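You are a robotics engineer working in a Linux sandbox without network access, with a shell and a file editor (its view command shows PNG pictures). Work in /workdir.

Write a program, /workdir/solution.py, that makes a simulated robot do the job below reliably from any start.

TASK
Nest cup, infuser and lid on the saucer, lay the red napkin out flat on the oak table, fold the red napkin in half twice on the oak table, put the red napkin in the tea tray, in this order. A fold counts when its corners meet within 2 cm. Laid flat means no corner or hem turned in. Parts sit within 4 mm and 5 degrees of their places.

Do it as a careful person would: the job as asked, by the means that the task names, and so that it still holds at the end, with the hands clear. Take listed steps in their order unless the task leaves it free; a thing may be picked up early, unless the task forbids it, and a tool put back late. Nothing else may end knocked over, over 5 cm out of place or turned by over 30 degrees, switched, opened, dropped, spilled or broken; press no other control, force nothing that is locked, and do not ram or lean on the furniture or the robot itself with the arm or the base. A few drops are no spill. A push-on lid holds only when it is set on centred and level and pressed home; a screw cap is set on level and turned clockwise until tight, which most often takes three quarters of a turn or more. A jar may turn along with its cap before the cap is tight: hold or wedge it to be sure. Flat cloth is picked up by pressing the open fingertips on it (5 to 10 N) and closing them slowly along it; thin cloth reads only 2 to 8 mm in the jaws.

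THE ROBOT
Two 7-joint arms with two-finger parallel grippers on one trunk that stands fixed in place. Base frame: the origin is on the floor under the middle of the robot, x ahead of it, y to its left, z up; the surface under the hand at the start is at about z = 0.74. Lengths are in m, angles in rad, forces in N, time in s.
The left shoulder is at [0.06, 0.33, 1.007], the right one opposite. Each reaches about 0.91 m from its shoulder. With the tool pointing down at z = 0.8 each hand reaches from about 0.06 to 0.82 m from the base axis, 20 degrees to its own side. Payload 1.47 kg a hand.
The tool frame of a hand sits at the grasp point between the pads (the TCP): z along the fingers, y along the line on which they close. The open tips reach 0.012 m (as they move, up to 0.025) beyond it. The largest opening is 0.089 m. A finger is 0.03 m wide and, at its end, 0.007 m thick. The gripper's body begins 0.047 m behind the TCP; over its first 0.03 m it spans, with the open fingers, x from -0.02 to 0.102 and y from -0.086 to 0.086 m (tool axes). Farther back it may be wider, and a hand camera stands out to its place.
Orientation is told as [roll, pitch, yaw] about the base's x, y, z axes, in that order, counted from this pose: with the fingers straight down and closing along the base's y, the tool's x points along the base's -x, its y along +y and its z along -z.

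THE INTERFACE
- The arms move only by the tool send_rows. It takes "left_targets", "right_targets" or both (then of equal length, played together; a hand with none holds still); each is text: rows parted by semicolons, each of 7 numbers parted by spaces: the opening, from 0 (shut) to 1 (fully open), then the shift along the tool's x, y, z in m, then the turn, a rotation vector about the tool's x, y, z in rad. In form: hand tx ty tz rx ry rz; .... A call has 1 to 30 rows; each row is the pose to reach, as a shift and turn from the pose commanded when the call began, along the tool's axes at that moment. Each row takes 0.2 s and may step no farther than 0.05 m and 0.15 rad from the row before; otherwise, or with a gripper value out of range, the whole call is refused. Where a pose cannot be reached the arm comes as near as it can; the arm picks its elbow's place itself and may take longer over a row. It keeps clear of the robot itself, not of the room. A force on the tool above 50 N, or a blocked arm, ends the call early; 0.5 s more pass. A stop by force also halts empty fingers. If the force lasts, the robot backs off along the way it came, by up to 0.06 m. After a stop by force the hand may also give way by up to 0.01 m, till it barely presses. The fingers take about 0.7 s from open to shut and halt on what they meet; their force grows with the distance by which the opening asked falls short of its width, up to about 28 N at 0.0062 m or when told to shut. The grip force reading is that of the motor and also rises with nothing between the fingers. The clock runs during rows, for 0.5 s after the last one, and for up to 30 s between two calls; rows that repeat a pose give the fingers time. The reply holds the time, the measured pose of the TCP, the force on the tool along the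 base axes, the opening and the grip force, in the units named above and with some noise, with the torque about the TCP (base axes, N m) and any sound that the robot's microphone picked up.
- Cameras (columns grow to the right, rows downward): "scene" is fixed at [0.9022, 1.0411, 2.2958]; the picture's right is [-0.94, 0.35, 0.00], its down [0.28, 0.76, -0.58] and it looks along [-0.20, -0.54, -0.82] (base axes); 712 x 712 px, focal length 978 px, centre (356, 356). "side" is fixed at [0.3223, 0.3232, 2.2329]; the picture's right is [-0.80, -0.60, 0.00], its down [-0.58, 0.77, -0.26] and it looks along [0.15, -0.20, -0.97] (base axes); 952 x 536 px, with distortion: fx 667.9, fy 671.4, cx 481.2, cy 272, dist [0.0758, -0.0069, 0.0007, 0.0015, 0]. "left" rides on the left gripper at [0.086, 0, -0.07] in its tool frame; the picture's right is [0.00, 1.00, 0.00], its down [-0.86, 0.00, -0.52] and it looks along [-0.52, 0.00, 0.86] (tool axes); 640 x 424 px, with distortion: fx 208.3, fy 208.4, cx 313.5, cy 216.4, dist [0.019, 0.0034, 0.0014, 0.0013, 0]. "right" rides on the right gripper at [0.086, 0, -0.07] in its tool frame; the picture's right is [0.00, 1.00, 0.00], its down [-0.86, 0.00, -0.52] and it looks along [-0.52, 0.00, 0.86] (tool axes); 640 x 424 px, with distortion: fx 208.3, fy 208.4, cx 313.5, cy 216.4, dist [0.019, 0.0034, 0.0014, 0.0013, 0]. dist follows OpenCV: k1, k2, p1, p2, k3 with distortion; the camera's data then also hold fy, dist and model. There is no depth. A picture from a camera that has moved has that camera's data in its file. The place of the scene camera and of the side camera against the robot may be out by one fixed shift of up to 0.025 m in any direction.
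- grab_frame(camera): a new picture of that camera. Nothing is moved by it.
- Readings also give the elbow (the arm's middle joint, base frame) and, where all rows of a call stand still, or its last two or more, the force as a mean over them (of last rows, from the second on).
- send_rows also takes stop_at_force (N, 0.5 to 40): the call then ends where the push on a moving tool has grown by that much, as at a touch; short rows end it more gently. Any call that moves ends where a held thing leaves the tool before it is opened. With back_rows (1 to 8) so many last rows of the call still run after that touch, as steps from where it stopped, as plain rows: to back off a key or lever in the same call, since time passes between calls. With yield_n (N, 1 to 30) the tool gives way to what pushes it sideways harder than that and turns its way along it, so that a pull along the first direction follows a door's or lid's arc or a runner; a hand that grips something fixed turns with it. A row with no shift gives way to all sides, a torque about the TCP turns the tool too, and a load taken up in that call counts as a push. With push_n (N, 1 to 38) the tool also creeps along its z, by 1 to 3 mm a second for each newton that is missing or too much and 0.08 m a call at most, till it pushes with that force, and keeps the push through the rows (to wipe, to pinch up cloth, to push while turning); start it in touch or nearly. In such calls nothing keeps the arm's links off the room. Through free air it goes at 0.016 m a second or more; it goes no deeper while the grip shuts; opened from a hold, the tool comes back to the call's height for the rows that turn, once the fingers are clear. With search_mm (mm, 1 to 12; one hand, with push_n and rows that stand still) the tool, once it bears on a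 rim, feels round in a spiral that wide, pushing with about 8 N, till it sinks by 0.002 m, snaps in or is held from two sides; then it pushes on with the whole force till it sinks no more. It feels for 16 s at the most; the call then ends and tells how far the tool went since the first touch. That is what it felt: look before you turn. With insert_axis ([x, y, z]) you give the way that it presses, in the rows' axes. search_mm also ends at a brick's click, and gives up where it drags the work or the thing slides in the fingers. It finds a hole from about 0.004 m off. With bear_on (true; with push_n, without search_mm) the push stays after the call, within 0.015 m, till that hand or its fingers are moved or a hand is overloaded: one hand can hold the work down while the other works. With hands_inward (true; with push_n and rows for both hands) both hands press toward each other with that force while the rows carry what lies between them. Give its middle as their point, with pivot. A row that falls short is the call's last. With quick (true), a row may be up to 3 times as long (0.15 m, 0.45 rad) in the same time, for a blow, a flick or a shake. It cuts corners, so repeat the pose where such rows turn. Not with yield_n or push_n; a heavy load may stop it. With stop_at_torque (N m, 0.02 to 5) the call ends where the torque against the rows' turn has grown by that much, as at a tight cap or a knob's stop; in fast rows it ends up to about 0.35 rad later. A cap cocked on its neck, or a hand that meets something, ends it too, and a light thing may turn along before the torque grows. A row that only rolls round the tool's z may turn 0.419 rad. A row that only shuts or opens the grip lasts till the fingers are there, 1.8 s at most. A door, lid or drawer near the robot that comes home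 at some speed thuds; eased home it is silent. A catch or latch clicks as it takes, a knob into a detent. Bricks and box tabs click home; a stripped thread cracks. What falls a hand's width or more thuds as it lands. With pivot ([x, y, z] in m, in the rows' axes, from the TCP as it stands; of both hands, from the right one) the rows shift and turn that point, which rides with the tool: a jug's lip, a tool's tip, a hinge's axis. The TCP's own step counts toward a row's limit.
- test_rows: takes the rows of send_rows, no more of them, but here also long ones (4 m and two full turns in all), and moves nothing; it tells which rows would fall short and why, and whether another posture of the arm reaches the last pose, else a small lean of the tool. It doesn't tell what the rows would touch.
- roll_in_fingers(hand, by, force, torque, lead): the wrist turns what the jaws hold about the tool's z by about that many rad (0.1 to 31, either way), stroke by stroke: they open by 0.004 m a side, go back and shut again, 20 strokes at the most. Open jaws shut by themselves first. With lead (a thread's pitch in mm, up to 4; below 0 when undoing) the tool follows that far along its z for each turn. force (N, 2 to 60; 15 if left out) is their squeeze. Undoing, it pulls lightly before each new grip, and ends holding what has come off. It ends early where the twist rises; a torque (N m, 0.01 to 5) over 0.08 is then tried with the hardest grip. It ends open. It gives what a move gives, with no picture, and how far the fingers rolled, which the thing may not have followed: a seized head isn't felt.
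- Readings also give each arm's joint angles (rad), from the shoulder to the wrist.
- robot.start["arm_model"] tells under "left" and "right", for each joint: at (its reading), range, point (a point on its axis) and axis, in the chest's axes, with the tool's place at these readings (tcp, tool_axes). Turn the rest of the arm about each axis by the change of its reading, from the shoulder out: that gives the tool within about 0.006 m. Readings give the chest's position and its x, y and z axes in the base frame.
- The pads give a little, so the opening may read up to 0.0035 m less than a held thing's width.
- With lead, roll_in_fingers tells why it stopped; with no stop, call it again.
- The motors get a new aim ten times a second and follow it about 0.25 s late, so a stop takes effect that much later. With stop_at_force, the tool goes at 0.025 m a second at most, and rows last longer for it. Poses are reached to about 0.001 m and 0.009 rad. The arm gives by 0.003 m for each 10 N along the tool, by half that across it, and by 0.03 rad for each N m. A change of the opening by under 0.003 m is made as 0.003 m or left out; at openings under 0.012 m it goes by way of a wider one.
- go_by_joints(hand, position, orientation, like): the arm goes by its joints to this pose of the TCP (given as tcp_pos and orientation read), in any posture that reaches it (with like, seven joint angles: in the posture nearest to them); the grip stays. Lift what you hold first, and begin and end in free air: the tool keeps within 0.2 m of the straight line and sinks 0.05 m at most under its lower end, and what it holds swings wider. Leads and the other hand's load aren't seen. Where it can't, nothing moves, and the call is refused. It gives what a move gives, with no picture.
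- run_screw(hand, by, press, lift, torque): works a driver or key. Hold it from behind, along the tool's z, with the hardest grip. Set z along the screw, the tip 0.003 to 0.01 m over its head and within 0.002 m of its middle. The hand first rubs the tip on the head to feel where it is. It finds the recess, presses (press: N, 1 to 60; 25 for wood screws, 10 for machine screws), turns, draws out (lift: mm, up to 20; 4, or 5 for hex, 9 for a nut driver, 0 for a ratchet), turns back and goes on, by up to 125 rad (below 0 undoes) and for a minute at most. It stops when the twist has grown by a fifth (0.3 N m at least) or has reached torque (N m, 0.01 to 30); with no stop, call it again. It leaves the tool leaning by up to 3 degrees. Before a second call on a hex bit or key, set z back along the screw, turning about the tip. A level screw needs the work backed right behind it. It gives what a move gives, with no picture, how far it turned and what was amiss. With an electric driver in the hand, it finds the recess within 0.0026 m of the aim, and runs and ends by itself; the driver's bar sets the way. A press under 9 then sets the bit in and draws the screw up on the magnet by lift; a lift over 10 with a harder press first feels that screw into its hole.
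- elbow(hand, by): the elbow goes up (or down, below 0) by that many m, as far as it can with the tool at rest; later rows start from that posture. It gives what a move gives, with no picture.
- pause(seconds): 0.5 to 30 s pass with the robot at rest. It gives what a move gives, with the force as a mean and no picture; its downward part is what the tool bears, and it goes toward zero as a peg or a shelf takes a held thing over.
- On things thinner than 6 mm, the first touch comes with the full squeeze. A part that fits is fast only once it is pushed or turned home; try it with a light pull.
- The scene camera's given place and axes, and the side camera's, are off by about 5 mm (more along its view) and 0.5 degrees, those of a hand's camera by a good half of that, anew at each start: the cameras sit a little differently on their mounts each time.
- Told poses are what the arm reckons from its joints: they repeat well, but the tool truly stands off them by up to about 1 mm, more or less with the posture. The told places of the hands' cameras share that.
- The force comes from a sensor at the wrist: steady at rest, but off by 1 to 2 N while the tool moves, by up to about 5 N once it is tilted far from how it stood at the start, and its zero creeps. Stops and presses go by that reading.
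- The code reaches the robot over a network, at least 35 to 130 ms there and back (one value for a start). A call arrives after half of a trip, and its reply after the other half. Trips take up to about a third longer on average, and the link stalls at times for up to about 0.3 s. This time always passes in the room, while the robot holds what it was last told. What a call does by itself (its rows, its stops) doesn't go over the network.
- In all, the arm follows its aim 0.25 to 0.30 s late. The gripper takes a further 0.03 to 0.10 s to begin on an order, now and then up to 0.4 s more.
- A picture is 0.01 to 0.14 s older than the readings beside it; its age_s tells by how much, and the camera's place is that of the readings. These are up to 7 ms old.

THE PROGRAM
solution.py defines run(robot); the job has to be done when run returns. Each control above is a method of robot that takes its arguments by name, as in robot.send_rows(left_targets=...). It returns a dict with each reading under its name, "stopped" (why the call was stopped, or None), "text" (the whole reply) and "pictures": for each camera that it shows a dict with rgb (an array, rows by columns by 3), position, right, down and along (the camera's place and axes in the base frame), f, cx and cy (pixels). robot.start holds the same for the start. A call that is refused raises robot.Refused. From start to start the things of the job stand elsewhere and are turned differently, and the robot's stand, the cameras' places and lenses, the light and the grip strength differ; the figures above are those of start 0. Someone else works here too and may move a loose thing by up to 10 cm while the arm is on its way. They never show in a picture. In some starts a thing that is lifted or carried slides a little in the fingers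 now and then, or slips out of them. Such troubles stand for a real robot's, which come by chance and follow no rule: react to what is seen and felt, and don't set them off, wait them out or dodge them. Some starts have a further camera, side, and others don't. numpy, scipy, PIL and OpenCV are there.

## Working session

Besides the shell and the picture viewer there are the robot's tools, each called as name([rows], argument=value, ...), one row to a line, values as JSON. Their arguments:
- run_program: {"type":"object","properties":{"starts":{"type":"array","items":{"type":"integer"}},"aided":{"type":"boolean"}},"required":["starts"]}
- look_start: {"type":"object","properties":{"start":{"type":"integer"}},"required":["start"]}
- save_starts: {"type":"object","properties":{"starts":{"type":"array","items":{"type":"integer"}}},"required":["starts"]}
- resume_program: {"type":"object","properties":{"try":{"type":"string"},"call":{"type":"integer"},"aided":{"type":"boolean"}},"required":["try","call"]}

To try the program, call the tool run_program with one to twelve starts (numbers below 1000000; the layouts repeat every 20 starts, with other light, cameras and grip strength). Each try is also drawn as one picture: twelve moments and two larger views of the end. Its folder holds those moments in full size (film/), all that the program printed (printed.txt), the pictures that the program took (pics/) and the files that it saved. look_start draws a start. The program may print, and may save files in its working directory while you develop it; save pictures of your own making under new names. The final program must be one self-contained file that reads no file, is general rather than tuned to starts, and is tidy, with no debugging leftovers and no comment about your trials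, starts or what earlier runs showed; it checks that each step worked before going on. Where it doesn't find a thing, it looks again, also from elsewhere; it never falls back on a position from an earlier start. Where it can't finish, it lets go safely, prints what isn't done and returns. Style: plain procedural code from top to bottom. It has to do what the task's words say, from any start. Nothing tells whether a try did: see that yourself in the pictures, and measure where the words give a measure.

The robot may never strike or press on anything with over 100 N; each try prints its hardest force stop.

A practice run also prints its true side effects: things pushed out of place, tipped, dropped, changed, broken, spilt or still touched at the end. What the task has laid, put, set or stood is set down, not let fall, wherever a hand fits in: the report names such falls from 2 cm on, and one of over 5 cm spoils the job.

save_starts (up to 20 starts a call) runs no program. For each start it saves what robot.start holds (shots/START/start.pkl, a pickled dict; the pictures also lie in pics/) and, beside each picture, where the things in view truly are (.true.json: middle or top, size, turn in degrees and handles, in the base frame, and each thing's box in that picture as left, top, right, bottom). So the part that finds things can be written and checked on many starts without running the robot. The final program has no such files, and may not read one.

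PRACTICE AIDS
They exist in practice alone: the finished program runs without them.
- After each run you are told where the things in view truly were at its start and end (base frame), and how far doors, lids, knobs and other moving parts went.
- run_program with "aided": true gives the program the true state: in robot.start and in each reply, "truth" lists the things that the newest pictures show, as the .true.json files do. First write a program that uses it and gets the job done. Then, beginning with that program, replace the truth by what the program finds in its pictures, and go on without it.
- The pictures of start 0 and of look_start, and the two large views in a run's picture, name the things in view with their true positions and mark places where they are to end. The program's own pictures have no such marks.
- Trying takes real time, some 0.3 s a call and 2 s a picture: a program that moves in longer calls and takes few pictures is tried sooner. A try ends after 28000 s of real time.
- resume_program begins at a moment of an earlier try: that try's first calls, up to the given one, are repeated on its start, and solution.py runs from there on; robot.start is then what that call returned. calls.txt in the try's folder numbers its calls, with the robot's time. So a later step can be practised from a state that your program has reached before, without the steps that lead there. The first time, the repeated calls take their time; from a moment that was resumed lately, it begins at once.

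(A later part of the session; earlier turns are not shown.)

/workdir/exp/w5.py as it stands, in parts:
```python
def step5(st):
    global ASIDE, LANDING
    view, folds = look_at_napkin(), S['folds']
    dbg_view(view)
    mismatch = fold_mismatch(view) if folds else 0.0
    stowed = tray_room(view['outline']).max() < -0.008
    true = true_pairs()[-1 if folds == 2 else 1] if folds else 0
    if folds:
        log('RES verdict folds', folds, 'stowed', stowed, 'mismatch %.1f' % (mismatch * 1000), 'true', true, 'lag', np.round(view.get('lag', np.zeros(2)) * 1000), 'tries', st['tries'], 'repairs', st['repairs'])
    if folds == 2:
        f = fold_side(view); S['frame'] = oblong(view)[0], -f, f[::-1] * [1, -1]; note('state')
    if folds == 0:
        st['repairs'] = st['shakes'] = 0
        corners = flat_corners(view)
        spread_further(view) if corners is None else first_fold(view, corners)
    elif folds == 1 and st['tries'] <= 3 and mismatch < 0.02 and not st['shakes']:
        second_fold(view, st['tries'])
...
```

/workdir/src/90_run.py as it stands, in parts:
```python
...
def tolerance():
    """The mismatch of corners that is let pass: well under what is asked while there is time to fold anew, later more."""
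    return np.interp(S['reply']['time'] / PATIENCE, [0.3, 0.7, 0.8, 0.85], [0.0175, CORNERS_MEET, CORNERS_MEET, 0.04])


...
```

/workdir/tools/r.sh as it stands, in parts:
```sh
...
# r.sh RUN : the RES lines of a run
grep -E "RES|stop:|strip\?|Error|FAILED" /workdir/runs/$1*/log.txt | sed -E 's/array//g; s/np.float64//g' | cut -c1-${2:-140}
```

run_program(starts=[60,62,63,67,69,71,74,75,76,77,78,79], aided=true)

```text
start 60: the program ran to its end; ended at 1597 s after 956 calls; force stops 0; side effects: none; picture: runs/206_start60/film.png
truly, at the start (base frame, m): green cup middle [0.584, -0.339, 0.783], turned -108.0 degrees; steel infuser middle [0.48, -0.305, 0.777], turned -108.0 degrees; green lid middle [0.563, -0.227, 0.761], turned -108.0 degrees; red napkin middle [0.708, 0.429, 0.758], its own corners [[0.748, 0.464, 0.741], [0.803, 0.397, 0.744], [0.682, 0.284, 0.741], [0.596, 0.501, 0.741]], 32% lying open; oak table top [0.674, -0.085, 0.74], turned 90.0 degrees; tea tray top [0.538, -0.303, 0.746], turned 72.0 degrees; tea tray middle [0.538, -0.303, 0.751], turned 72.0 degrees; saucer middle [0.49, -0.453, 0.752], turned -108.0 degrees
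truly, at the end (base frame, m): green cup middle [0.489, -0.452, 0.787], turned -108.0 degrees; steel infuser middle [0.487, -0.452, 0.804], turned -108.0 degrees; green lid middle [0.486, -0.452, 0.844], turned -108.0 degrees; red napkin middle [0.474, 0.227, 0.743], its own corners [[0.626, 0.357, 0.752], [0.638, 0.074, 0.743], [0.307, 0.063, 0.747], [0.319, 0.388, 0.741]], 92% lying open; oak table top [0.674, -0.085, 0.74], turned 90.0 degrees; tea tray top [0.538, -0.303, 0.746], turned 72.0 degrees; saucer middle [0.49, -0.453, 0.752], turned -108.0 degrees; tea tray middle [0.538, -0.303, 0.751], turned 72.0 degrees
Stopped: time. Not done: lay the napkin flat; fold it twice; put it in the tray.

start 62: the program ran to its end; ended at 1705 s after 897 calls; force stops 0; side effects: none; picture: runs/206_start62/film.png
truly, at the start (base frame, m): green cup middle [0.484, -0.415, 0.783], turned -157.0 degrees; steel infuser middle [0.441, -0.314, 0.777], turned -157.0 degrees; green lid middle [0.554, -0.325, 0.761], turned -157.0 degrees; red napkin middle [0.663, 0.241, 0.758], its own corners [[0.692, 0.284, 0.741], [0.76, 0.245, 0.742], [0.719, 0.115, 0.741], [0.548, 0.272, 0.745]], 32% lying open; oak table top [0.624, -0.235, 0.74], turned 90.0 degrees; tea tray top [0.481, -0.357, 0.746], turned 23.0 degrees; tea tray middle [0.481, -0.357, 0.751], turned 23.0 degrees; saucer middle [0.336, -0.42, 0.752], turned -157.0 degrees
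truly, at the end (base frame, m): green cup middle [0.334, -0.419, 0.787], turned -157.0 degrees; steel infuser middle [0.332, -0.419, 0.804], turned -157.0 degrees; green lid middle [0.333, -0.419, 0.844], turned -156.0 degrees; red napkin middle [0.473, 0.089, 0.749], its own corners [[0.592, 0.088, 0.756], [0.343, -0.059, 0.742], [0.549, 0.088, 0.747], [0.581, 0.218, 0.742]], 42% lying open; oak table top [0.624, -0.235, 0.74], turned 90.0 degrees; tea tray top [0.481, -0.357, 0.746], turned 23.0 degrees; tea tray middle [0.481, -0.357, 0.751], turned 23.0 degrees; saucer middle [0.336, -0.42, 0.752], turned -157.0 degrees
Stopped: time. Not done: lay the napkin flat; fold it twice; put it in the tray.

start 63: the program ran to its end; ended at 1671 s after 923 calls; force stops 0; side effects: none; picture: runs/206_start63/film.png
truly, at the start (base frame, m): green cup middle [0.513, -0.147, 0.783], turned -96.0 degrees; steel infuser middle [0.403, -0.136, 0.777], turned -96.0 degrees; green lid middle [0.468, -0.042, 0.761], turned -96.0 degrees; red napkin middle [0.632, 0.459, 0.754], its own corners [[0.668, 0.498, 0.74], [0.729, 0.443, 0.741], [0.614, 0.32, 0.741], [0.503, 0.517, 0.741]], 37% lying open; oak table top [0.674, -0.035, 0.74], turned 90.0 degrees; tea tray top [0.46, -0.122, 0.746], turned 84.0 degrees; tea tray middle [0.46, -0.122, 0.751], turned 84.0 degrees; saucer middle [0.444, -0.279, 0.752], turned -96.0 degrees
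truly, at the end (base frame, m): green cup middle [0.444, -0.279, 0.787], turned -96.0 degrees; steel infuser middle [0.442, -0.279, 0.804], turned -95.0 degrees; green lid middle [0.441, -0.278, 0.844], turned -96.0 degrees; red napkin middle [0.497, 0.347, 0.742], its own corners [[0.349, 0.168, 0.746], [0.646, 0.2, 0.741], [0.651, 0.524, 0.753], [0.324, 0.492, 0.741]], 95% lying open; oak table top [0.674, -0.035, 0.74], turned 90.0 degrees; tea tray top [0.46, -0.122, 0.746], turned 84.0 degrees; saucer middle [0.444, -0.279, 0.752], turned -96.0 degrees; tea tray middle [0.46, -0.122, 0.751], turned 84.0 degrees
Stopped: time. Not done: lay the napkin flat; fold it twice; put it in the tray.

start 67: the program ran to its end; ended at 1609 s after 854 calls; force stops 0; side effects: napkin on the floor; pressed on the robot itself with the arm or base; picture: runs/206_start67/film.png
truly, at the start (base frame, m): green cup middle [0.436, -0.163, 0.783], turned 116.0 degrees; steel infuser middle [0.535, -0.115, 0.777], turned 116.0 degrees; green lid middle [0.529, -0.229, 0.761], turned 116.0 degrees; red napkin middle [0.588, 0.434, 0.76], its own corners [[0.614, 0.461, 0.741], [0.67, 0.45, 0.776], [0.641, 0.376, 0.747], [0.487, 0.445, 0.741]], 24% lying open; oak table top [0.624, -0.085, 0.74], turned 90.0 degrees; tea tray top [0.494, -0.157, 0.746], turned -64.0 degrees; tea tray middle [0.494, -0.157, 0.751], turned -64.0 degrees; saucer middle [0.425, -0.014, 0.752], turned 116.0 degrees
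truly, at the end (base frame, m): green cup middle [0.426, -0.015, 0.787], turned 116.0 degrees; steel infuser middle [0.424, -0.015, 0.804], turned 116.0 degrees; green lid middle [0.424, -0.015, 0.844], turned 116.0 degrees; red napkin middle [0.214, 0.254, 0.016], its own corners [[0.185, 0.06, 0.047], [0.018, 0.287, 0.001], [0.163, 0.399, 0.003], [0.318, 0.269, 0.0]], 53% lying open; oak table top [0.624, -0.085, 0.74], turned 90.0 degrees; tea tray top [0.494, -0.157, 0.746], turned -64.0 degrees; tea tray middle [0.494, -0.157, 0.751], turned -64.0 degrees
Stopped: the napkin is not found. Not done: lay the napkin flat; fold it twice; put it in the tray.

start 69: the program ran to its end; ended at 1561 s after 870 calls; force stops 0; side effects: none; picture: runs/206_start69/film.png
truly, at the start (base frame, m): green cup middle [0.391, -0.37, 0.783], turned 107.0 degrees; steel infuser middle [0.496, -0.338, 0.777], turned 107.0 degrees; green lid middle [0.473, -0.449, 0.761], turned 107.0 degrees; red napkin middle [0.591, 0.357, 0.758], its own corners [[0.626, 0.384, 0.741], [0.653, 0.373, 0.761], [0.639, 0.243, 0.741], [0.491, 0.353, 0.741]], 29% lying open; oak table top [0.624, -0.135, 0.74], turned 90.0 degrees; tea tray top [0.449, -0.373, 0.746], turned -73.0 degrees; saucer middle [0.403, -0.222, 0.752], turned 107.0 degrees; tea tray middle [0.449, -0.373, 0.751], turned -73.0 degrees
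truly, at the end (base frame, m): green cup middle [0.403, -0.222, 0.787], turned 108.0 degrees; steel infuser middle [0.401, -0.222, 0.804], turned 108.0 degrees; green lid middle [0.4, -0.222, 0.844], turned 107.0 degrees; red napkin middle [0.52, 0.01, 0.753], its own corners [[0.56, 0.06, 0.743], [0.654, 0.032, 0.741], [0.587, 0.11, 0.778], [0.347, 0.039, 0.747]], 36% lying open; oak table top [0.624, -0.135, 0.74], turned 90.0 degrees; tea tray top [0.449, -0.373, 0.746], turned -73.0 degrees; tea tray middle [0.449, -0.373, 0.751], turned -73.0 degrees; saucer middle [0.402, -0.222, 0.752], turned 107.0 degrees
Stopped: time. Not done: lay the napkin flat; fold it twice; put it in the tray.

start 71: the program ran to its end; ended at 1631 s after 978 calls; force stops 1, the hardest at 50 N; side effects: none; picture: runs/206_start71/film.png
truly, at the start (base frame, m): green cup middle [0.474, -0.355, 0.783], turned 179.0 degrees; steel infuser middle [0.476, -0.246, 0.777], turned 179.0 degrees; green lid middle [0.575, -0.303, 0.761], turned 179.0 degrees; red napkin middle [0.557, 0.316, 0.759], its own corners [[0.583, 0.366, 0.741], [0.653, 0.298, 0.741], [0.577, 0.168, 0.741], [0.445, 0.366, 0.743]], 31% lying open; oak table top [0.624, -0.185, 0.74], turned 90.0 degrees; tea tray top [0.495, -0.301, 0.746], turned -1.0 degrees; tea tray middle [0.495, -0.301, 0.751], turned -1.0 degrees; saucer middle [0.337, -0.297, 0.752], turned 179.0 degrees
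truly, at the end (base frame, m): green cup middle [0.336, -0.298, 0.787], turned -179.0 degrees; steel infuser middle [0.335, -0.298, 0.804], turned 179.0 degrees; green lid middle [0.334, -0.299, 0.844], turned 175.0 degrees; red napkin middle [0.525, 0.113, 0.743], its own corners [[0.576, 0.211, 0.749], [0.563, 0.207, 0.741], [0.589, 0.21, 0.741], [0.587, 0.205, 0.742]], 27% lying open; oak table top [0.624, -0.185, 0.74], turned 90.0 degrees; tea tray top [0.495, -0.299, 0.746], turned -1.0 degrees; tea tray middle [0.495, -0.299, 0.751], turned -1.0 degrees; saucer middle [0.337, -0.296, 0.752], turned 179.0 degrees
Stopped: time. Not done: lay the napkin flat; fold it twice; put it in the tray.

start 74: the program ran to its end; ended at 1608 s after 907 calls; force stops 0; side effects: none; picture: runs/206_start74/film.png
truly, at the start (base frame, m): green cup middle [0.608, -0.2, 0.783], turned -19.0 degrees; steel infuser middle [0.572, -0.303, 0.777], turned -19.0 degrees; green lid middle [0.496, -0.218, 0.761], turned -19.0 degrees; red napkin middle [0.66, 0.383, 0.753], its own corners [[0.685, 0.428, 0.741], [0.759, 0.4, 0.741], [0.678, 0.283, 0.741], [0.547, 0.42, 0.741]], 34% lying open; oak table top [0.674, -0.085, 0.74], turned 90.0 degrees; tea tray top [0.571, -0.245, 0.746], turned 161.0 degrees
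truly, at the end (base frame, m): green cup middle [0.72, -0.297, 0.787], turned -19.0 degrees; steel infuser middle [0.72, -0.296, 0.804], turned -20.0 degrees; green lid middle [0.72, -0.297, 0.844], turned -19.0 degrees; red napkin middle [0.469, 0.202, 0.742], its own corners [[0.306, 0.367, 0.741], [0.64, 0.356, 0.743], [0.576, 0.037, 0.741], [0.331, 0.054, 0.767]], 90% lying open; oak table top [0.674, -0.085, 0.74], turned 90.0 degrees; tea tray top [0.571, -0.245, 0.746], turned 161.0 degrees; tea tray middle [0.571, -0.245, 0.751], turned 161.0 degrees; saucer middle [0.72, -0.297, 0.752], turned -19.0 degrees
Stopped: time. Not done: lay the napkin flat; fold it twice; put it in the tray.

start 75: the program ran to its end; ended at 1670 s after 971 calls; force stops 0; side effects: none; picture: runs/206_start75/film.png
truly, at the start (base frame, m): green cup middle [0.548, -0.418, 0.783], turned -169.0 degrees; steel infuser middle [0.527, -0.309, 0.777], turned -169.0 degrees; green lid middle [0.636, -0.345, 0.761], turned -169.0 degrees; red napkin middle [0.614, 0.307, 0.756], its own corners [[0.654, 0.347, 0.74], [0.695, 0.268, 0.741], [0.585, 0.144, 0.741], [0.522, 0.383, 0.741]], 33% lying open; oak table top [0.674, -0.185, 0.74], turned 90.0 degrees; tea tray top [0.557, -0.36, 0.746], turned 11.0 degrees; saucer middle [0.402, -0.389, 0.752], turned -169.0 degrees; tea tray middle [0.557, -0.36, 0.751], turned 11.0 degrees
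truly, at the end (base frame, m): green cup middle [0.401, -0.388, 0.787], turned -169.0 degrees; steel infuser middle [0.4, -0.389, 0.804], turned -164.0 degrees; green lid middle [0.4, -0.389, 0.844], turned -169.0 degrees; red napkin middle [0.458, 0.137, 0.747], its own corners [[0.283, -0.011, 0.741], [0.593, 0.025, 0.741], [0.564, 0.226, 0.741], [0.375, 0.195, 0.749]], 70% lying open; oak table top [0.674, -0.185, 0.74], turned 90.0 degrees; tea tray top [0.557, -0.36, 0.746], turned 11.0 degrees; saucer middle [0.402, -0.39, 0.752], turned -169.0 degrees; tea tray middle [0.557, -0.36, 0.751], turned 11.0 degrees
Stopped: time. Not done: lay the napkin flat; fold it twice; put it in the tray.

start 76: the program ran to its end; ended at 1575 s after 826 calls; force stops 0; side effects: none; picture: runs/206_start76/film.png
truly, at the start (base frame, m): green cup middle [0.439, -0.069, 0.783], turned 74.0 degrees; steel infuser middle [0.545, -0.098, 0.777], turned 74.0 degrees; green lid middle [0.466, -0.18, 0.761], turned 74.0 degrees; red napkin middle [0.625, 0.385, 0.756], its own corners [[0.659, 0.438, 0.74], [0.722, 0.393, 0.747], [0.698, 0.253, 0.741], [0.494, 0.433, 0.741]], 34% lying open; oak table top [0.624, -0.085, 0.74], turned 90.0 degrees; tea tray top [0.487, -0.103, 0.746], turned -106.0 degrees; tea tray middle [0.487, -0.103, 0.751], turned -106.0 degrees; saucer middle [0.529, 0.049, 0.752], turned 74.0 degrees
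truly, at the end (base frame, m): green cup middle [0.529, 0.05, 0.787], turned 75.0 degrees; steel infuser middle [0.529, 0.05, 0.804], turned 70.0 degrees; green lid middle [0.528, 0.05, 0.844], turned 75.0 degrees; red napkin middle [0.547, 0.323, 0.75], its own corners [[0.57, 0.145, 0.741], [0.533, 0.308, 0.764], [0.636, 0.51, 0.744], [0.407, 0.312, 0.741]], 41% lying open; oak table top [0.624, -0.085, 0.74], turned 90.0 degrees; tea tray top [0.487, -0.103, 0.746], turned -105.0 degrees; tea tray middle [0.487, -0.103, 0.751], turned -105.0 degrees
Stopped: time. Not done: lay the napkin flat; fold it twice; put it in the tray.

start 77: the program ran to its end; ended at 1588 s after 986 calls; force stops 0; side effects: none; picture: runs/206_start77/film.png
truly, at the start (base frame, m): green cup middle [0.506, -0.298, 0.783], turned -93.0 degrees; steel infuser middle [0.396, -0.291, 0.777], turned -93.0 degrees; green lid middle [0.457, -0.195, 0.761], turned -93.0 degrees; red napkin middle [0.692, 0.328, 0.756], its own corners [[0.716, 0.386, 0.74], [0.789, 0.364, 0.761], [0.748, 0.173, 0.741], [0.573, 0.387, 0.741]], 36% lying open; oak table top [0.674, -0.135, 0.74], turned 90.0 degrees; tea tray top [0.452, -0.275, 0.746], turned 87.0 degrees; tea tray middle [0.452, -0.275, 0.751], turned 87.0 degrees; saucer middle [0.443, -0.433, 0.752], turned -93.0 degrees
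truly, at the end (base frame, m): green cup middle [0.441, -0.433, 0.787], turned -99.0 degrees; steel infuser middle [0.44, -0.434, 0.804], turned -91.0 degrees; green lid middle [0.439, -0.434, 0.844], turned -94.0 degrees; red napkin middle [0.361, 0.208, 0.748], its own corners [[0.326, 0.344, 0.742], [0.454, 0.18, 0.741], [0.281, 0.017, 0.749], [0.392, 0.279, 0.746]], 40% lying open; oak table top [0.674, -0.135, 0.74], turned 90.0 degrees; tea tray top [0.452, -0.275, 0.746], turned 87.0 degrees; saucer middle [0.443, -0.433, 0.752], turned -93.0 degrees; tea tray middle [0.452, -0.275, 0.751], turned 87.0 degrees
Stopped: time. Not done: lay the napkin flat; fold it twice; put it in the tray.

start 78: the program ran to its end; ended at 1604 s after 882 calls; force stops 0; side effects: none; picture: runs/206_start78/film.png
truly, at the start (base frame, m): green cup middle [0.594, -0.283, 0.783], turned -53.0 degrees; steel infuser middle [0.506, -0.349, 0.777], turned -53.0 degrees; green lid middle [0.49, -0.236, 0.761], turned -53.0 degrees; red napkin middle [0.641, 0.385, 0.758], its own corners [[0.67, 0.431, 0.74], [0.73, 0.39, 0.741], [0.673, 0.256, 0.741], [0.538, 0.421, 0.741]], 30% lying open; oak table top [0.674, -0.085, 0.74], turned 90.0 degrees; tea tray top [0.538, -0.3, 0.746], turned 127.0 degrees; tea tray middle [0.538, -0.3, 0.751], turned 127.0 degrees
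truly, at the end (base frame, m): green cup middle [0.633, -0.426, 0.787], turned -51.0 degrees; steel infuser middle [0.634, -0.425, 0.804], turned -53.0 degrees; green lid middle [0.633, -0.425, 0.844], turned -53.0 degrees; red napkin middle [0.447, 0.199, 0.744], its own corners [[0.316, 0.332, 0.742], [0.641, 0.271, 0.748], [0.529, 0.288, 0.754], [0.257, 0.162, 0.752]], 57% lying open; oak table top [0.674, -0.085, 0.74], turned 90.0 degrees; tea tray top [0.538, -0.3, 0.746], turned 127.0 degrees; tea tray middle [0.538, -0.3, 0.751], turned 127.0 degrees; saucer middle [0.633, -0.426, 0.752], turned -53.0 degrees
Stopped: time. Not done: lay the napkin flat; fold it twice; put it in the tray.

start 79: the program ran to its end; ended at 1708 s after 936 calls; force stops 0; side effects: none; picture: runs/206_start79/film.png
truly, at the start (base frame, m): green cup middle [0.479, -0.263, 0.783], turned 129.0 degrees; steel infuser middle [0.564, -0.194, 0.777], turned 129.0 degrees; green lid middle [0.584, -0.306, 0.761], turned 129.0 degrees; red napkin middle [0.697, 0.314, 0.759], its own corners [[0.739, 0.333, 0.741], [0.764, 0.307, 0.765], [0.696, 0.166, 0.741], [0.627, 0.371, 0.74]], 31% lying open; oak table top [0.674, -0.185, 0.74], turned 90.0 degrees; tea tray top [0.534, -0.244, 0.746], turned -51.0 degrees; saucer middle [0.435, -0.121, 0.752], turned 129.0 degrees; tea tray middle [0.534, -0.244, 0.751], turned -51.0 degrees
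truly, at the end (base frame, m): green cup middle [0.434, -0.12, 0.787], turned 129.0 degrees; steel infuser middle [0.433, -0.12, 0.804], turned 128.0 degrees; green lid middle [0.432, -0.12, 0.844], turned 125.0 degrees; red napkin middle [0.483, 0.159, 0.741], its own corners [[0.302, 0.158, 0.746], [0.601, 0.301, 0.747], [0.602, 0.303, 0.741], [0.299, 0.157, 0.741]], 51% lying open; oak table top [0.674, -0.185, 0.74], turned 90.0 degrees; tea tray top [0.534, -0.244, 0.746], turned -51.0 degrees; tea tray middle [0.534, -0.244, 0.751], turned -51.0 degrees; saucer middle [0.435, -0.121, 0.752], turned 129.0 degrees
Stopped: time. Not done: lay the napkin flat; fold it twice; put it in the tray.
```

```bash
cd /workdir; for r in runs/206_*; do echo "== $r"; grep -E "RES (verdict|variant)|CRASH|draw " $r/log.txt | sed -E 's/array//g; s/np.float64//g; s/ +/ /g; s/RES verdict folds/F/; s/stowed False/tab/; s/stowed True/TRAY/; s/mismatch/m/; s/tries/t/; s/repairs/r/' | awk '{$2=""; print}' | cut -c1-90; done
```

```text
== runs/206_start60
258.1  F 1 tab m 10.3 true 11.0 lag [ 8. -2.] t 0 r 0
324.6  F 2 tab m 23.1 true 18.0 lag [7. 1.] t 0 r 0
324.6  RES variant 0.04 -0.002
397.1  F 2 TRAY m 6.1 true 57.0 lag [3. 1.] t 1 r 0
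431.5  F 2 TRAY m inf true 40.0 lag [3. 1.] t 2 r 0
647.9  F 1 tab m 7.1 true 11.0 lag [-1. 1.] t 0 r 0
716.7  F 2 tab m 29.4 true 25.0 lag [ 6. -5.] t 0 r 0
716.7  RES variant 0.04 -0.002
785.3  F 2 TRAY m 24.6 true 27.0 lag [ 17. -18.] t 1 r 0
788.4  draw right [ 17.1529 -17.6289] 0.02 0 0.013
813.6  F 2 TRAY m 12.4 true 27.0 lag [-5. -2.] t 2 r 1
1114.2  F 1 tab m 11.1 true 4.0 lag [-3. -3.] t 0 r 0
1190.2  F 2 tab m 16.9 true 13.0 lag [ 2. -2.] t 0 r 0
1190.2  RES variant 0.015 -0.002
1260.0  F 2 TRAY m 9.4 true 11.0 lag [2. 3.] t 1 r 0
== runs/206_start62
288.5  F 1 tab m 47.7 true 6.0 lag [-3. -1.] t 0 r 0
1463.9  F 1 tab m 20.6 true 13.0 lag [-1. 0.] t 0 r 0
== runs/206_start63
809.4  F 1 tab m 18.5 true 4.0 lag [-3. 1.] t 0 r 0
852.3  F 1 tab m 9.1 true 5.0 lag [-4. 1.] t 1 r 0
877.6  F 1 tab m 9.5 true 5.0 lag [-4. 1.] t 2 r 0
961.0  F 2 tab m inf true 56.0 lag [0. 0.] t 0 r 0
1383.4  F 1 tab m 14.9 true 9.0 lag [ 2. -1.] t 0 r 0
1429.7  F 1 tab m 10.7 true 6.0 lag [ 2. -0.] t 1 r 0
1473.2  F 1 tab m inf true 5.0 lag [0. 0.] t 2 r 0
== runs/206_start67
528.6  F 1 tab m 7.9 true 10.0 lag [ 4. -1.] t 0 r 0
575.4  F 1 tab m 8.1 true 9.0 lag [1. 1.] t 1 r 0
613.3  F 1 tab m inf true 9.0 lag [0. 0.] t 2 r 0
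== runs/206_start69
771.7  F 1 tab m 9.8 true 9.0 lag [ 4. -1.] t 0 r 0
851.4  F 2 tab m 16.3 true 14.0 lag [12. -0.] t 0 r 0
851.4  RES variant 0.04 0.003
922.5  F 2 tab m inf true 43.0 lag [ -2. -18.] t 1 r 0
956.6  F 2 TRAY m inf true 47.0 lag [12. 5.] t 2 r 0
1326.8  F 1 tab m 7.1 true 8.0 lag [3. 1.] t 0 r 0
1411.9  F 2 tab m 24.5 true 24.0 lag [18. -3.] t 0 r 0
1411.9  RES variant 0.015 0.003
1485.2  F 2 TRAY m 24.2 true 31.0 lag [12. -8.] t 1 r 0
1489.7  draw right [12.0461 -8.3675] 0.04 0 0.013
1519.6  F 2 TRAY m 30.8 true 30.0 lag [ 4. -3.] t 2 r 1
== runs/206_start71
280.9  F 1 tab m 11.7 true 8.0 lag [5. 2.] t 0 r 0
328.9  F 1 tab m 11.7 true 9.0 lag [5. 3.] t 1 r 0
397.9  F 2 tab m 22.8 true 21.0 lag [12. -4.] t 0 r 0
397.9  RES variant 0.015 -0.002
463.4  F 2 TRAY m 25.9 true 38.0 lag [17. 1.] t 1 r 0
467.4  draw right [17.4233 1.0908] 0.11 0 0.013
490.1  F 2 TRAY m 10.6 true 36.0 lag [6. 8.] t 2 r 1
518.5  F 2 TRAY m 8.1 true 36.0 lag [1. 4.] t 3 r 1
544.6  F 2 tab m 24.7 true 34.0 lag [ 6. 23.] t 4 r 1
925.8  F 1 tab m 14.1 true 8.0 lag [ 1. -2.] t 0 r 0
970.9  F 1 tab m 9.2 true 8.0 lag [0. 1.] t 1 r 0
1036.0  F 2 tab m inf true 53.0 lag [0. 0.] t 0 r 0
1561.3  F 1 tab m 10.5 true 8.0 lag [-2. -1.] t 0 r 0
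== runs/206_start74
262.4  F 1 tab m 9.2 true 8.0 lag [-3. -2.] t 0 r 0
338.0  F 2 tab m 19.6 true 15.0 lag [ 3. -4.] t 0 r 0
338.0  RES variant 0.015 0.003
403.4  F 2 TRAY m 15.8 true 50.0 lag [10. 11.] t 1 r 0
407.2  draw right [ 9.8405 11.0536] 0.07 0 0.013
427.1  F 2 TRAY m inf true 50.0 lag [0. 0.] t 2 r 1
702.3  F 1 tab m 7.6 true 5.0 lag [1. 1.] t 0 r 0
772.4  F 2 tab m 10.5 true 12.0 lag [8. 3.] t 0 r 0
772.4  RES variant 0.015 0.003
838.7  F 2 TRAY m 10.1 true 33.0 lag [-3. -0.] t 1 r 0
== runs/206_start75
258.4  F 1 tab m 18.4 true 13.0 lag [ 3. -3.] t 0 r 0
322.1  F 2 tab m 23.4 true 17.0 lag [3. 1.] t 0 r 0
322.1  RES variant 0.015 -0.002
385.0  F 2 tab m inf true 13.0 lag [0. 0.] t 1 r 0
731.3  F 1 tab m 10.2 true 10.0 lag [7. 1.] t 0 r 0
780.5  F 1 tab m 7.1 true 11.0 lag [4. 1.] t 1 r 0
818.5  F 1 tab m inf true 10.0 lag [0. 0.] t 2 r 0
1075.1  F 1 tab m 12.2 true 13.0 lag [10. 0.] t 0 r 0
1116.5  F 1 tab m 8.3 true 11.0 lag [ 6. -0.] t 1 r 0
1142.7  F 1 tab m 7.7 true 11.0 lag [ 6. -0.] t 2 r 0
1228.2  F 2 tab m 27.9 true 25.0 lag [10. -5.] t 0 r 0
1228.2  RES variant 0.04 0.003
1298.9  F 2 tab m inf true 32.0 lag [0. 0.] t 1 r 0
1571.2  F 1 tab m 21.1 true 13.0 lag [21. 3.] t 0 r 0
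== runs/206_start76
389.3  F 1 tab m 9.3 true 7.0 lag [-2. -0.] t 0 r 0
468.6  F 2 tab m 17.5 true 38.0 lag [ 1. -2.] t 0 r 0
1211.0  F 1 tab m 9.7 true 5.0 lag [ 0. -2.] t 0 r 0
1291.8  F 2 tab m 19.7 true 18.0 lag [ 7. -3.] t 0 r 0
1291.8  RES variant 0.04 -0.002
1362.8  F 2 TRAY m inf true 47.0 lag [6. 4.] t 1 r 0
== runs/206_start77
331.4  F 1 tab m 9.4 true 3.0 lag [-1. 2.] t 0 r 0
400.1  F 2 tab m 14.5 true 12.0 lag [2. 1.] t 0 r 0
400.1  RES variant 0.04 0.003
468.9  F 2 TRAY m 20.9 true 27.0 lag [ 4. -12.] t 1 r 0
473.0  draw right [ 3.8682 -11.5624] 0.72 0 0.051000000000000004
501.7  F 2 TRAY m 10.6 true 27.0 lag [-1. -2.] t 2 r 1
530.0  F 2 TRAY m 12.2 true 28.0 lag [-3. -8.] t 3 r 1
555.4  F 2 TRAY m 18.0 true 27.0 lag [10. -4.] t 4 r 1
584.6  F 2 TRAY m 16.6 true 27.0 lag [ 8. -4.] t 5 r 1
793.9  F 1 tab m 12.1 true 4.0 lag [-1. 1.] t 0 r 0
864.0  F 2 tab m 15.3 true 18.0 lag [6. 0.] t 0 r 0
864.0  RES variant 0.04 -0.002
929.1  F 2 TRAY m 28.4 true 28.0 lag [20. -9.] t 1 r 0
931.6  draw right [19.6144 -9.1147] 0.0 0 0.013
959.0  F 2 TRAY m 23.9 true 24.0 lag [18. 3.] t 2 r 1
961.5  draw right [17.6685 2.5205] 0.0 0 0.013
984.0  F 2 TRAY m 11.4 true 23.0 lag [5. 5.] t 3 r 2
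1458.8  F 1 tab m 20.6 true 22.0 lag [1. 0.] t 0 r 0
== runs/206_start78
474.8  F 1 tab m 8.1 true 8.0 lag [ 5. -1.] t 0 r 0
519.2  F 1 tab m 3.8 true 7.0 lag [3. 1.] t 1 r 0
560.3  F 1 tab m inf true 8.0 lag [0. 0.] t 2 r 0
786.4  F 1 tab m 18.1 true 6.0 lag [ 0. -1.] t 0 r 0
857.5  F 2 tab m 23.3 true 20.0 lag [ 3. -2.] t 0 r 0
857.5  RES variant 0.015 -0.002
921.9  F 2 TRAY m inf true 33.0 lag [ 7. -16.] t 1 r 0
1450.4  F 1 tab m 20.4 true 22.0 lag [10. 2.] t 0 r 0
== runs/206_start79
545.4  F 1 tab m 32.8 true 25.0 lag [-0. 1.] t 0 r 0
1167.3  F 1 tab m 6.1 true 6.0 lag [1. 1.] t 0 r 0
1232.8  F 2 tab m 12.8 true 9.0 lag [6. 0.] t 0 r 0
1232.8  RES variant 0.015 0.003
1295.1  F 2 TRAY m 20.1 true 19.0 lag [ 16. -12.] t 1 r 0
1298.4  draw right [ 15.5657 -12.2088] 0.05 0 0.013
1323.5  F 2 TRAY m 12.2 true 12.0 lag [ 9. -7.] t 2 r 1
```

```bash
cd /workdir; for r in runs/206_*; do awk -v r=${r: -2} '/RES variant/{on=1; print "== " r, $0; next} on&&/RES (carry|pinch|hang|down|end)|stop:/{print} /RES verdict/{on=0}' $r/log.txt | sed -E 's/array//g; s/np.float64//g; s/ +/ /g; s/tip \[[^]]*\] [0-9.]+//' | cut -c1-120; done
```

```text
== 60 324.6 701 RES variant 0.04 -0.002
 334.4 709 RES carry a [86 72 73 88] s [42 46 41 39] z [1 1 3 1] max 18  0.0887
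 356.6 770 RES pinch a [96 81 69 98] s [36 43 26 33] z [1 1 4 1] max 30  0.0025
 366.6 821 RES hang a [208 209 234 215] s [67 58 6 62] z [38 26 63 38] max 71  0.0025
 373.7 850 RES down a [123 120 113 125] s [70 65 -1 65] z [ 8 7 10 8] max 72  0.0025
 385.7 878 RES end a [181 177 180 184] s [72 67 15 67] z [ 8 7 10 8] max 57  0.0619
== 60 716.7 1639 RES variant 0.04 -0.002
 725.7 1649 RES carry a [92 71 76 87] s [31 39 50 34] z [ 1 1 1 12] max 25  0.0887
 745.5 1707 RES pinch a [95 72 80 92] s [31 40 51 35] z [ 1 1 1 12] max 26  0.0036
 755.6 1752 RES hang a [219 202 235 238] s [71 58 44 41] z [40 47 54 42] max 40  0.0036
 762.4 1784 RES down a [125 112 114 125] s [69 58 46 42] z [ 8 6 10 19] max 28  0.0036
 774.3 1814 RES end a [188 174 176 188] s [68 57 45 43] z [ 8 6 10 18] max 27  0.0619
== 60 1190.2 2953 RES variant 0.015 -0.002
1200.0 2963 RES carry a [85 72 82 84] s [64 66 69 67] z [1 1 6 1] max 13  0.0887
1220.6 3029 RES pinch a [90 77 85 88] s [65 66 69 68] z [1 1 6 1] max 13  0.0051
1230.3 3084 RES hang a [220 218 242 226] s [75 64 80 73] z [58 47 66 59] max 35  0.0047
1237.2 3120 RES down a [100 100 111 112] s [82 77 79 77] z [7 7 9 7] max 13  0.0047
1249.2 3153 RES end a [164 161 172 173] s [82 76 78 77] z [ 7 7 10 7] max 11  0.0619
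== 69 851.4 1940 RES variant 0.04 0.003
 861.3 1952 RES carry a [88 77 77 89] s [40 43 43 43] z [6 1 5 7] max 14  0.0888
 878.9 2009 RES pinch a [95 84 79 96] s [33 37 38 36] z [5 1 4 6] max 17  0.0048
 891.2 2073 RES hang a [219 215 234 224] s [52 83 32 54] z [40 47 65 42] max 58  0.0044
 898.1 2110 RES down a [125 118 105 127] s [55 83 39 61] z [12 14 10 13] max 46  0.0044
 910.0 2144 RES end a [186 175 165 188] s [57 82 42 63] z [11 18 10 13] max 43  0.0619
== 69 1411.9 3455 RES variant 0.015 0.003
1423.3 3466 RES carry a [92 72 75 92] s [60 69 71 68] z [8 1 1 9] max 24  0.0888
1442.2 3527 RES pinch a [97 77 80 97] s [53 63 63 61] z [7 1 1 8] max 23  0.0027
1455.0 3586 RES hang a [224 227 234 237] s [50 79 54 63] z [31 43 53 37] max 32  0.0027
1461.8 3627 RES down a [137 120 118 135] s [59 84 65 70] z [15 7 10 13] max 31  0.0027
1473.8 3659 RES end a [197 181 180 196] s [60 85 66 72] z [14 7 10 13] max 31  0.0619
== 71 397.9 938 RES variant 0.015 -0.002
 410.7 949 RES carry a [85 77 69 88] s [64 53 72 67] z [1 1 7 1] max 21  0.0887
 425.9 991 RES pinch a [87 79 71 89] s [59 50 66 63] z [1 1 7 1] max 20  0.0048
 435.1 1035 RES hang a [245 214 257 252] s [70 70 70 74] z [60 58 83 63] max 50  0.0048
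 441.9 1069 RES down a [110 73 97 112] s [75 56 71 73] z [ 8 7 29 7] max 42  0.0048
 453.5 1100 RES end a [177 142 162 179] s [74 64 71 72] z [ 7 7 13 7] max 38  0.0615
== 74 338.0 719 RES variant 0.015 0.003
 351.8 732 RES carry a [89 76 80 88] s [61 64 69 64] z [ 2 1 11 3] max 15  0.0888
 364.9 765 RES pinch a [88 74 80 87] s [59 63 66 62] z [ 1 1 10 2] max 14  0.0036
 373.7 802 RES hang a [193 207 226 208] s [22 55 44 5] z [18 19 48 29] max 51  0.0036
 380.4 834 RES down a [139 136 125 135] s [20 57 45 5] z [ 7 7 15 8] max 51  0.0036
 392.5 871 RES end a [200 197 189 199] s [22 57 42 6] z [ 7 7 14 8] max 50  0.0619
== 74 772.4 1817 RES variant 0.015 0.003
 784.5 1831 RES carry a [87 75 78 86] s [67 67 66 67] z [2 1 4 3] max 12  0.0888
 799.7 1871 RES pinch a [86 74 78 85] s [71 70 70 71] z [2 1 4 3] max 12  0.0029
 808.5 1915 RES hang a [196 190 229 231] s [56 54 40 29] z [20 19 54 38] max 55  0.0029
 815.2 1948 RES down a [134 127 118 128] s [72 65 49 36] z [ 9 7 10 9] max 36  0.0029
 827.2 1982 RES end a [196 188 186 194] s [73 65 59 40] z [10 7 10 9] max 33  0.0616
== 75 322.1 683 RES variant 0.015 -0.002
 336.4 696 RES carry a [86 72 79 87] s [65 71 66 62] z [1 1 4 1] max 17  0.0889
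 351.3 734 RES pinch a [91 78 82 92] s [62 69 61 59] z [1 1 5 1] max 17  0.0122
 360.7 775 RES hang a [229 222 235 229] s [59 49 58 63] z [37 32 55 45] max 28  0.0122
 367.2 803 RES down a [128 130 117 124] s [75 67 72 78] z [ 7 7 10 7] max 15  0.0122
 378.6 829 RES end a [187 188 177 184] s [76 68 74 79] z [7 7 9 8] max 13  0.0623
== 75 1228.2 2827 RES variant 0.04 0.003
1244.8 2847 RES carry a [92 70 70 92] s [32 46 40 36] z [1 1 2 2] max 25  0.0885
1263.0 2920 RES pinch a [96 76 75 97] s [30 44 36 33] z [1 1 2 2] max 25  0.0034
1273.1 2961 RES hang a [202 198 222 220] s [44 55 41 54] z [40 58 61 39] max 30  0.0034
1279.7 2996 RES down a [131 103 110 131] s [53 68 48 58] z [7 8 9 7] max 32  0.0034
1291.4 3039 RES end a [192 165 171 192] s [53 69 50 58] z [7 8 9 7] max 32  0.0619
== 76 1291.8 3202 RES variant 0.04 -0.002
1301.5 3213 RES carry a [87 73 73 89] s [36 47 43 39] z [1 1 3 1] max 18  0.0888
1319.0 3270 RES pinch a [87 75 64 89] s [36 48 41 40] z [1 1 6 3] max 25  0.006
1330.6 3324 RES hang a [202 199 244 221] s [61 62 16 63] z [42 36 70 43] max 72  0.0056
1338.3 3367 RES down a [125 123 109 127] s [55 61 14 55] z [ 8 7 11 10] max 50  0.006
1351.0 3399 RES end a [181 178 169 183] s [59 64 18 59] z [ 7 7 10 9] max 47  0.0628
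== 77 400.1 825 RES variant 0.04 0.003
 409.9 836 RES carry a [88 76 83 88] s [44 45 45 44] z [1 1 4 1] max 12  0.0887
 428.7 879 RES pinch a [96 83 84 96] s [43 44 45 42] z [1 1 5 1] max 13  0.0032
 438.4 914 RES hang a [215 212 219 212] s [27 53 41 39] z [33 23 52 33] max 32  0.0032
 445.3 943 RES down a [128 122 111 126] s [40 66 56 59] z [ 8 7 10 8] max 26  0.0032
 456.9 970 RES end a [189 180 172 186] s [43 69 62 62] z [ 8 7 10 8] max 27  0.0625
== 77 864.0 2045 RES variant 0.04 -0.002
 875.9 2057 RES carry a [87 72 82 89] s [44 47 44 41] z [1 1 3 2] max 18  0.0887
 890.2 2114 RES pinch a [97 82 89 99] s [41 46 39 39] z [1 1 4 2] max 18  0.0035
 899.8 2162 RES hang a [212 207 224 220] s [58 67 37 56] z [43 47 56 41] max 36  0.0035
 906.5 2193 RES down a [128 116 116 130] s [58 72 44 59] z [ 7 7 10 11] max 28  0.0035
 918.1 2224 RES end a [185 171 173 188] s [62 76 48 63] z [ 7 7 10 11] max 28  0.062
== 78 857.5 1970 RES variant 0.015 -0.002
 868.2 1981 RES carry a [88 70 81 88] s [55 65 74 65] z [1 2 4 1] max 20  0.0889
 880.9 2024 RES pinch a [77 58 55 75] s [75 80 95 86] z [1 2 1 1] max 30  0.003
 890.4 2077 RES hang a [210 211 262 214] s [76 76 53 83] z [47 52 69 51] max 62  0.003
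 897.1 2114 RES down a [123 116 113 122] s [76 78 15 83] z [ 8 8 33 8] max 73  0.0034
 909.5 2152 RES end a [183 176 162 183] s [77 78 76 85] z [ 9 8 33 8] max 33  0.0623
== 79 1232.8 2808 RES variant 0.015 0.003
1243.9 2821 RES carry a [87 79 81 88] s [64 69 66 67] z [1 1 3 1] max 9  0.0888
1256.0 2862 RES pinch a [97 90 89 99] s [62 68 53 65] z [1 1 4 1] max 16  0.0111
1266.9 2914 RES hang a [219 213 237 237] s [61 61 67 75] z [35 26 57 40] max 39  0.0108
1273.5 2944 RES down a [137 137 122 141] s [73 71 68 73] z [ 8 7 10 8] max 20  0.0108
1284.9 2974 RES end a [195 195 181 199] s [75 73 70 75] z [ 7 7 10 8] max 19  0.0621
```

```bash
cd /workdir; for r in runs/206_*; do awk -v r=${r: -2} '/RES start/{on=1; printf "%s t%s ", r, $1; next} on&&/pinched/{printf "%s ", $4} on&&/RES raised/{for(i=1;i<=NF;i++) if($i=="max") printf "raised %s ", $(i+1)} on&&/stop:/{printf "STOP "} on&&/RES end/{print; on=0}' $r/log.txt | sed -E 's/array//g; s/np.float64//g; s/ +/ /g; s/tip .*//; s/[0-9.]+ [0-9]+ RES end//' | cut -c1-130; done; grep -nE "stop:|FAILED" runs/206_start67/log.txt | tail -8 | cut -c1-260; tail -30 runs/206_start67/log.txt | grep -v TRUE | cut -c1-170
```

```text
60 t258.1 [0.0029] raised 281  a [-123 -108 -110 -125] s [133 137 131 130] z [1 1 3 1] max 18 
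60 t647.9 [0.0029] raised 281  a [-129 -108 -113 -124] s [120 128 139 124] z [ 1 1 1 12] max 25 
60 t1114.2 [0.0032] raised 280  a [-121 -108 -119 -120] s [131 133 136 135] z [1 1 6 1] max 13 
63 t809.4 [0.002]  a [-168 -164 165 166] s [75 74 65 70] z [1 2 2 1] max 334 
63 t852.3  a [-167 -163 166 167] s [73 73 72 77] z [1 2 2 1] max 334 
63 t877.6 [0.0036] raised 295 STOP STOP  a [-131 -81 -108 -123] s [ 98 123 142 131] z [1 1 1 1] max 56 
63 t1383.4 [0.002]  a [-164 -162 164 167] s [70 73 70 64] z [1 5 5 5] max 331 
63 t1429.7 [0.002]  a [-162 -159 171 173] s [67 70 57 52] z [1 5 5 5] max 335 
67 t528.6 [0.002]  a [-160 -162 161 170] s [62 69 66 69] z [1 3 2 1] max 332 
67 t575.4 [0.0024]  a [-159 -158 167 175] s [63 70 49 51] z [1 2 2 1] max 334 
69 t771.7 [0.0048] raised 301  a [-135 -125 -125 -137] s [113 117 117 116] z [6 1 5 7] max 14 
69 t1326.8 [0.0027] raised 310  a [-148 -130 -134 -150] s [ 97 110 111 104] z [8 1 1 9] max 24 
71 t280.9 [0.002]  a [-165 -168 162 170] s [71 66 57 59] z [1 1 5 1] max 338 
71 t328.9 [0.0027] raised 298 STOP  a [-131 -121 -117 -134] s [ 99 90 110 102] z [1 1 7 1] max 21 
71 t925.8 [0.002]  a [-170 -162 166 169] s [75 77 67 69] z [1 1 2 1] max 339 
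71 t970.9 [0.0027] raised 282  a [-106 -77 -108 -119] s [152 153 133 122] z [5 4 3 1] max 53 
71 t1561.3 [0.0031] raised 292  a [-132 -107 -120 -129] s [127 131 131 122] z [1 1 9 2] max 26 
74 t262.4 [0.0036] raised 277  a [-124 -110 -115 -123] s [127 130 135 130] z [ 2 1 11 3] max 15 
74 t702.3 [0.0029] raised 286  a [-123 -111 -115 -122] s [128 129 128 129] z [2 1 4 3] max 12 
75 t258.4 [0.0027] raised 279  a [-122 -109 -115 -124] s [129 135 130 126] z [1 1 4 1] max 17 
75 t731.3 [0.0023]  a [-168 -166 161 167] s [57 54 70 71] z [ 1 11 6 1] max 336 
75 t780.5 [0.0023]  a [-167 -162 162 168] s [60 58 59 59] z [ 1 10 6 1] max 335 
75 t1075.1 [0.0015]  a [-158 -162 162 173] s [72 70 44 46] z [1 1 2 1] max 336 
75 t1116.5  a [-165 -168 157 168] s [72 69 64 67] z [1 1 2 1] max 336 
75 t1142.7 [0.0027] raised 319  a [-152 -135 -133 -153] s [79 97 91 82] z [1 1 2 2] max 25 
76 t389.3 [0.0032] raised 274  a [-117 -82 -105 -114] s [144 131 159 150] z [1 1 4 4] max 38 
76 t1211.0 [0.0027] raised 289  a [-133 -119 -120 -135] s [109 122 117 112] z [1 1 3 1] max 18 
77 t331.4 [0.0035] raised 281  a [-126 -114 -121 -126] s [137 138 138 137] z [1 1 4 1] max 12 
77 t793.9 [0.0035] raised 278  a [-139 -125 -134 -142] s [122 128 123 119] z [1 1 3 2] max 18 
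78 t474.8 [0.0019]  a [-165 -166 163 170] s [64 61 62 63] z [1 1 2 1] max 335 
78 t519.2 [0.0023]  a [-169 -166 162 170] s [67 64 52 54] z [1 2 2 1] max 338 
78 t786.4 [0.0027] raised 277  a [-124 -106 -117 -123] s [116 125 134 125] z [1 2 4 1] max 20 
79 t1167.3 [0.0027] raised 321  a [-152 -145 -146 -154] s [108 114 111 111] z [1 1 3 1] max 9 
196: 952.5 2077    stop: stopped in row 7 (left hand): the force on the tool changed by as much as was asked; the commanded pose now lies on the row's line, as far along as the tool got {'left': array([0.4406, 0.4496, 1.115 ]), 'right': array([0.4397, 0.188 , 
206:1011.1 2212    stop: stopped in row 3 (right hand): the force on the tool changed by as much as was asked; the commanded pose now lies on the row's line, as far along as the tool got {'left': array([0.4412, 0.4538, 1.1182]), 'right': array([0.4397, 0.192 ,
260:1327.7 2896    stop: stopped in row 10 (left hand): the held thing left the tool; the commanded pose is now the measured one {'left': array([0.4928, 0.3732, 1.0596]), 'right': array([0.4046, 0.1866, 1.0571])}
297:1552.6 3396    stop: stopped in row 4 (right hand): the force on the tool changed by as much as was asked; the commanded pose now lies on the row's line, as far along as the tool got {'left': array([0.4359, 0.4532, 1.1189]), 'right': array([0.4388, 0.1922,
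299:1559.6 3414    stop: [('left hand out of reach, approached as far as the arm can', 'row 8 (row 8: the arm would meet the other arm; short by 0.015 m and 0.0 rad)')] {'left': array([0.2075, 0.4427, 0.9626]), 'right': array([0.2256, 0.2032, 0.9578])}
300:1560.4 3416    stop: [('left hand out of reach, approached as far as the arm can', "row 1 (row 1: the arm would meet the robot's body; short by 0.021 m and 0.017 rad)")] {'left': array([0.2108, 0.4425, 0.9625]), 'right': array([0.2498, 0.2033, 0.9574])}
301:1561.2 3419    stop: [('left hand out of reach, approached as far as the arm can', "row 1 (row 1: the arm would meet the robot's body; short by 0.01 m and 0.0 rad)")] {'left': array([0.2105, 0.4427, 0.9628]), 'right': array([0.2499, 0.2032, 0.9484])}
302:1571.6 3442    stop: stopped in row 5 (left hand): the arm was blocked (forearm on the robot's body); the commanded pose is now the measured one {'left': array([0.2063, 0.4368, 0.9703]), 'right': array([0.2035, 0.2009, 0.965 ])}
1419.9 3119    close look right 1 [-0.3995 -1.5   ] 0.91 0.87
1424.7 3122    close look left 1 [-1.2746 -0.5   ] 0.96 0.98
1428.0 3127    uneven [0.17 0.16]
1429.2 3129    uneven [-0.1  -0.09]
1430.5 3131    uneven [-0.03  0.06]
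1441.8 3158    pinched [0.002, 0.002]
1441.8 3158    lay way -1 half 0.152 [(np.float64(-1.8), 0, np.float64(0.2), 0.013), (np.float64(-1.6), 0, np.float64(0.0), 0.013)]
1469.1 3229 pair (array([0.6155, 0.462 ]), 0.95, 1) (array([0.6015, 0.1334]), 0.93, 0)
1473.3 3232    close look right 1 [-3.4792 -0.9792] 0.93 0.94
1479.6 3236    close look left 1 [-1.1274 -2.8726] 0.95 0.97
1482.9 3241    uneven [0.04 0.18]
1484.1 3243    uneven [ 0.03 -0.02]
1488.8 3253    pinched [0.002, 0.002]
1488.8 3253    lay way 1 half 0.152 [(np.float64(-1.6), 0, np.float64(0.1), 0.013), (np.float64(-1.7), -0.2, np.float64(0.1), 0.013)]
1519.7 3330 pair (array([0.6088, 0.1546]), 0.46, 0) (array([0.3077, 0.1576]), 0.94, 3)
1524.4 3336    close look right 1 [-3.      1.4706] 0.94 0.96
1529.9 3341    close look left 1 [-0.9792  2.0208] 0.46 0.37
1534.1 3347    uneven [-0.23 -0.05]
1535.3 3350    uneven [ 0.1  -0.16]
1536.5 3352    uneven [-0.07 -0.04]
1546.1 3376    pinched [0.002, 0.0033]
1546.1 3376    lay way 1 half 0.133 [(np.float64(1.6), -0.65, np.float64(1.7), 0.035), (np.float64(-3.1), -0.2, np.float64(1.5), 0.013)]
1552.6 3396    stop: stopped in row 4 (right hand): the force on the tool changed by as much as was asked; the commanded pose now lies on the row's line, as far along as 
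1552.6 3396    taut 0.250 0.0035 0.002
1559.6 3414    stop: [('left hand out of reach, approached as far as the arm can', 'row 8 (row 8: the arm would meet the other arm; short by 0.015 m and 0.0 rad)')] {'lef
1560.4 3416    stop: [('left hand out of reach, approached as far as the arm can', "row 1 (row 1: the arm would meet the robot's body; short by 0.021 m and 0.017 rad)")] 
1561.2 3419    stop: [('left hand out of reach, approached as far as the arm can', "row 1 (row 1: the arm would meet the robot's body; short by 0.01 m and 0.0 rad)")] {'l
1571.6 3442    stop: stopped in row 5 (left hand): the arm was blocked (forearm on the robot's body); the commanded pose is now the measured one {'left': array([0.2063, 0
```

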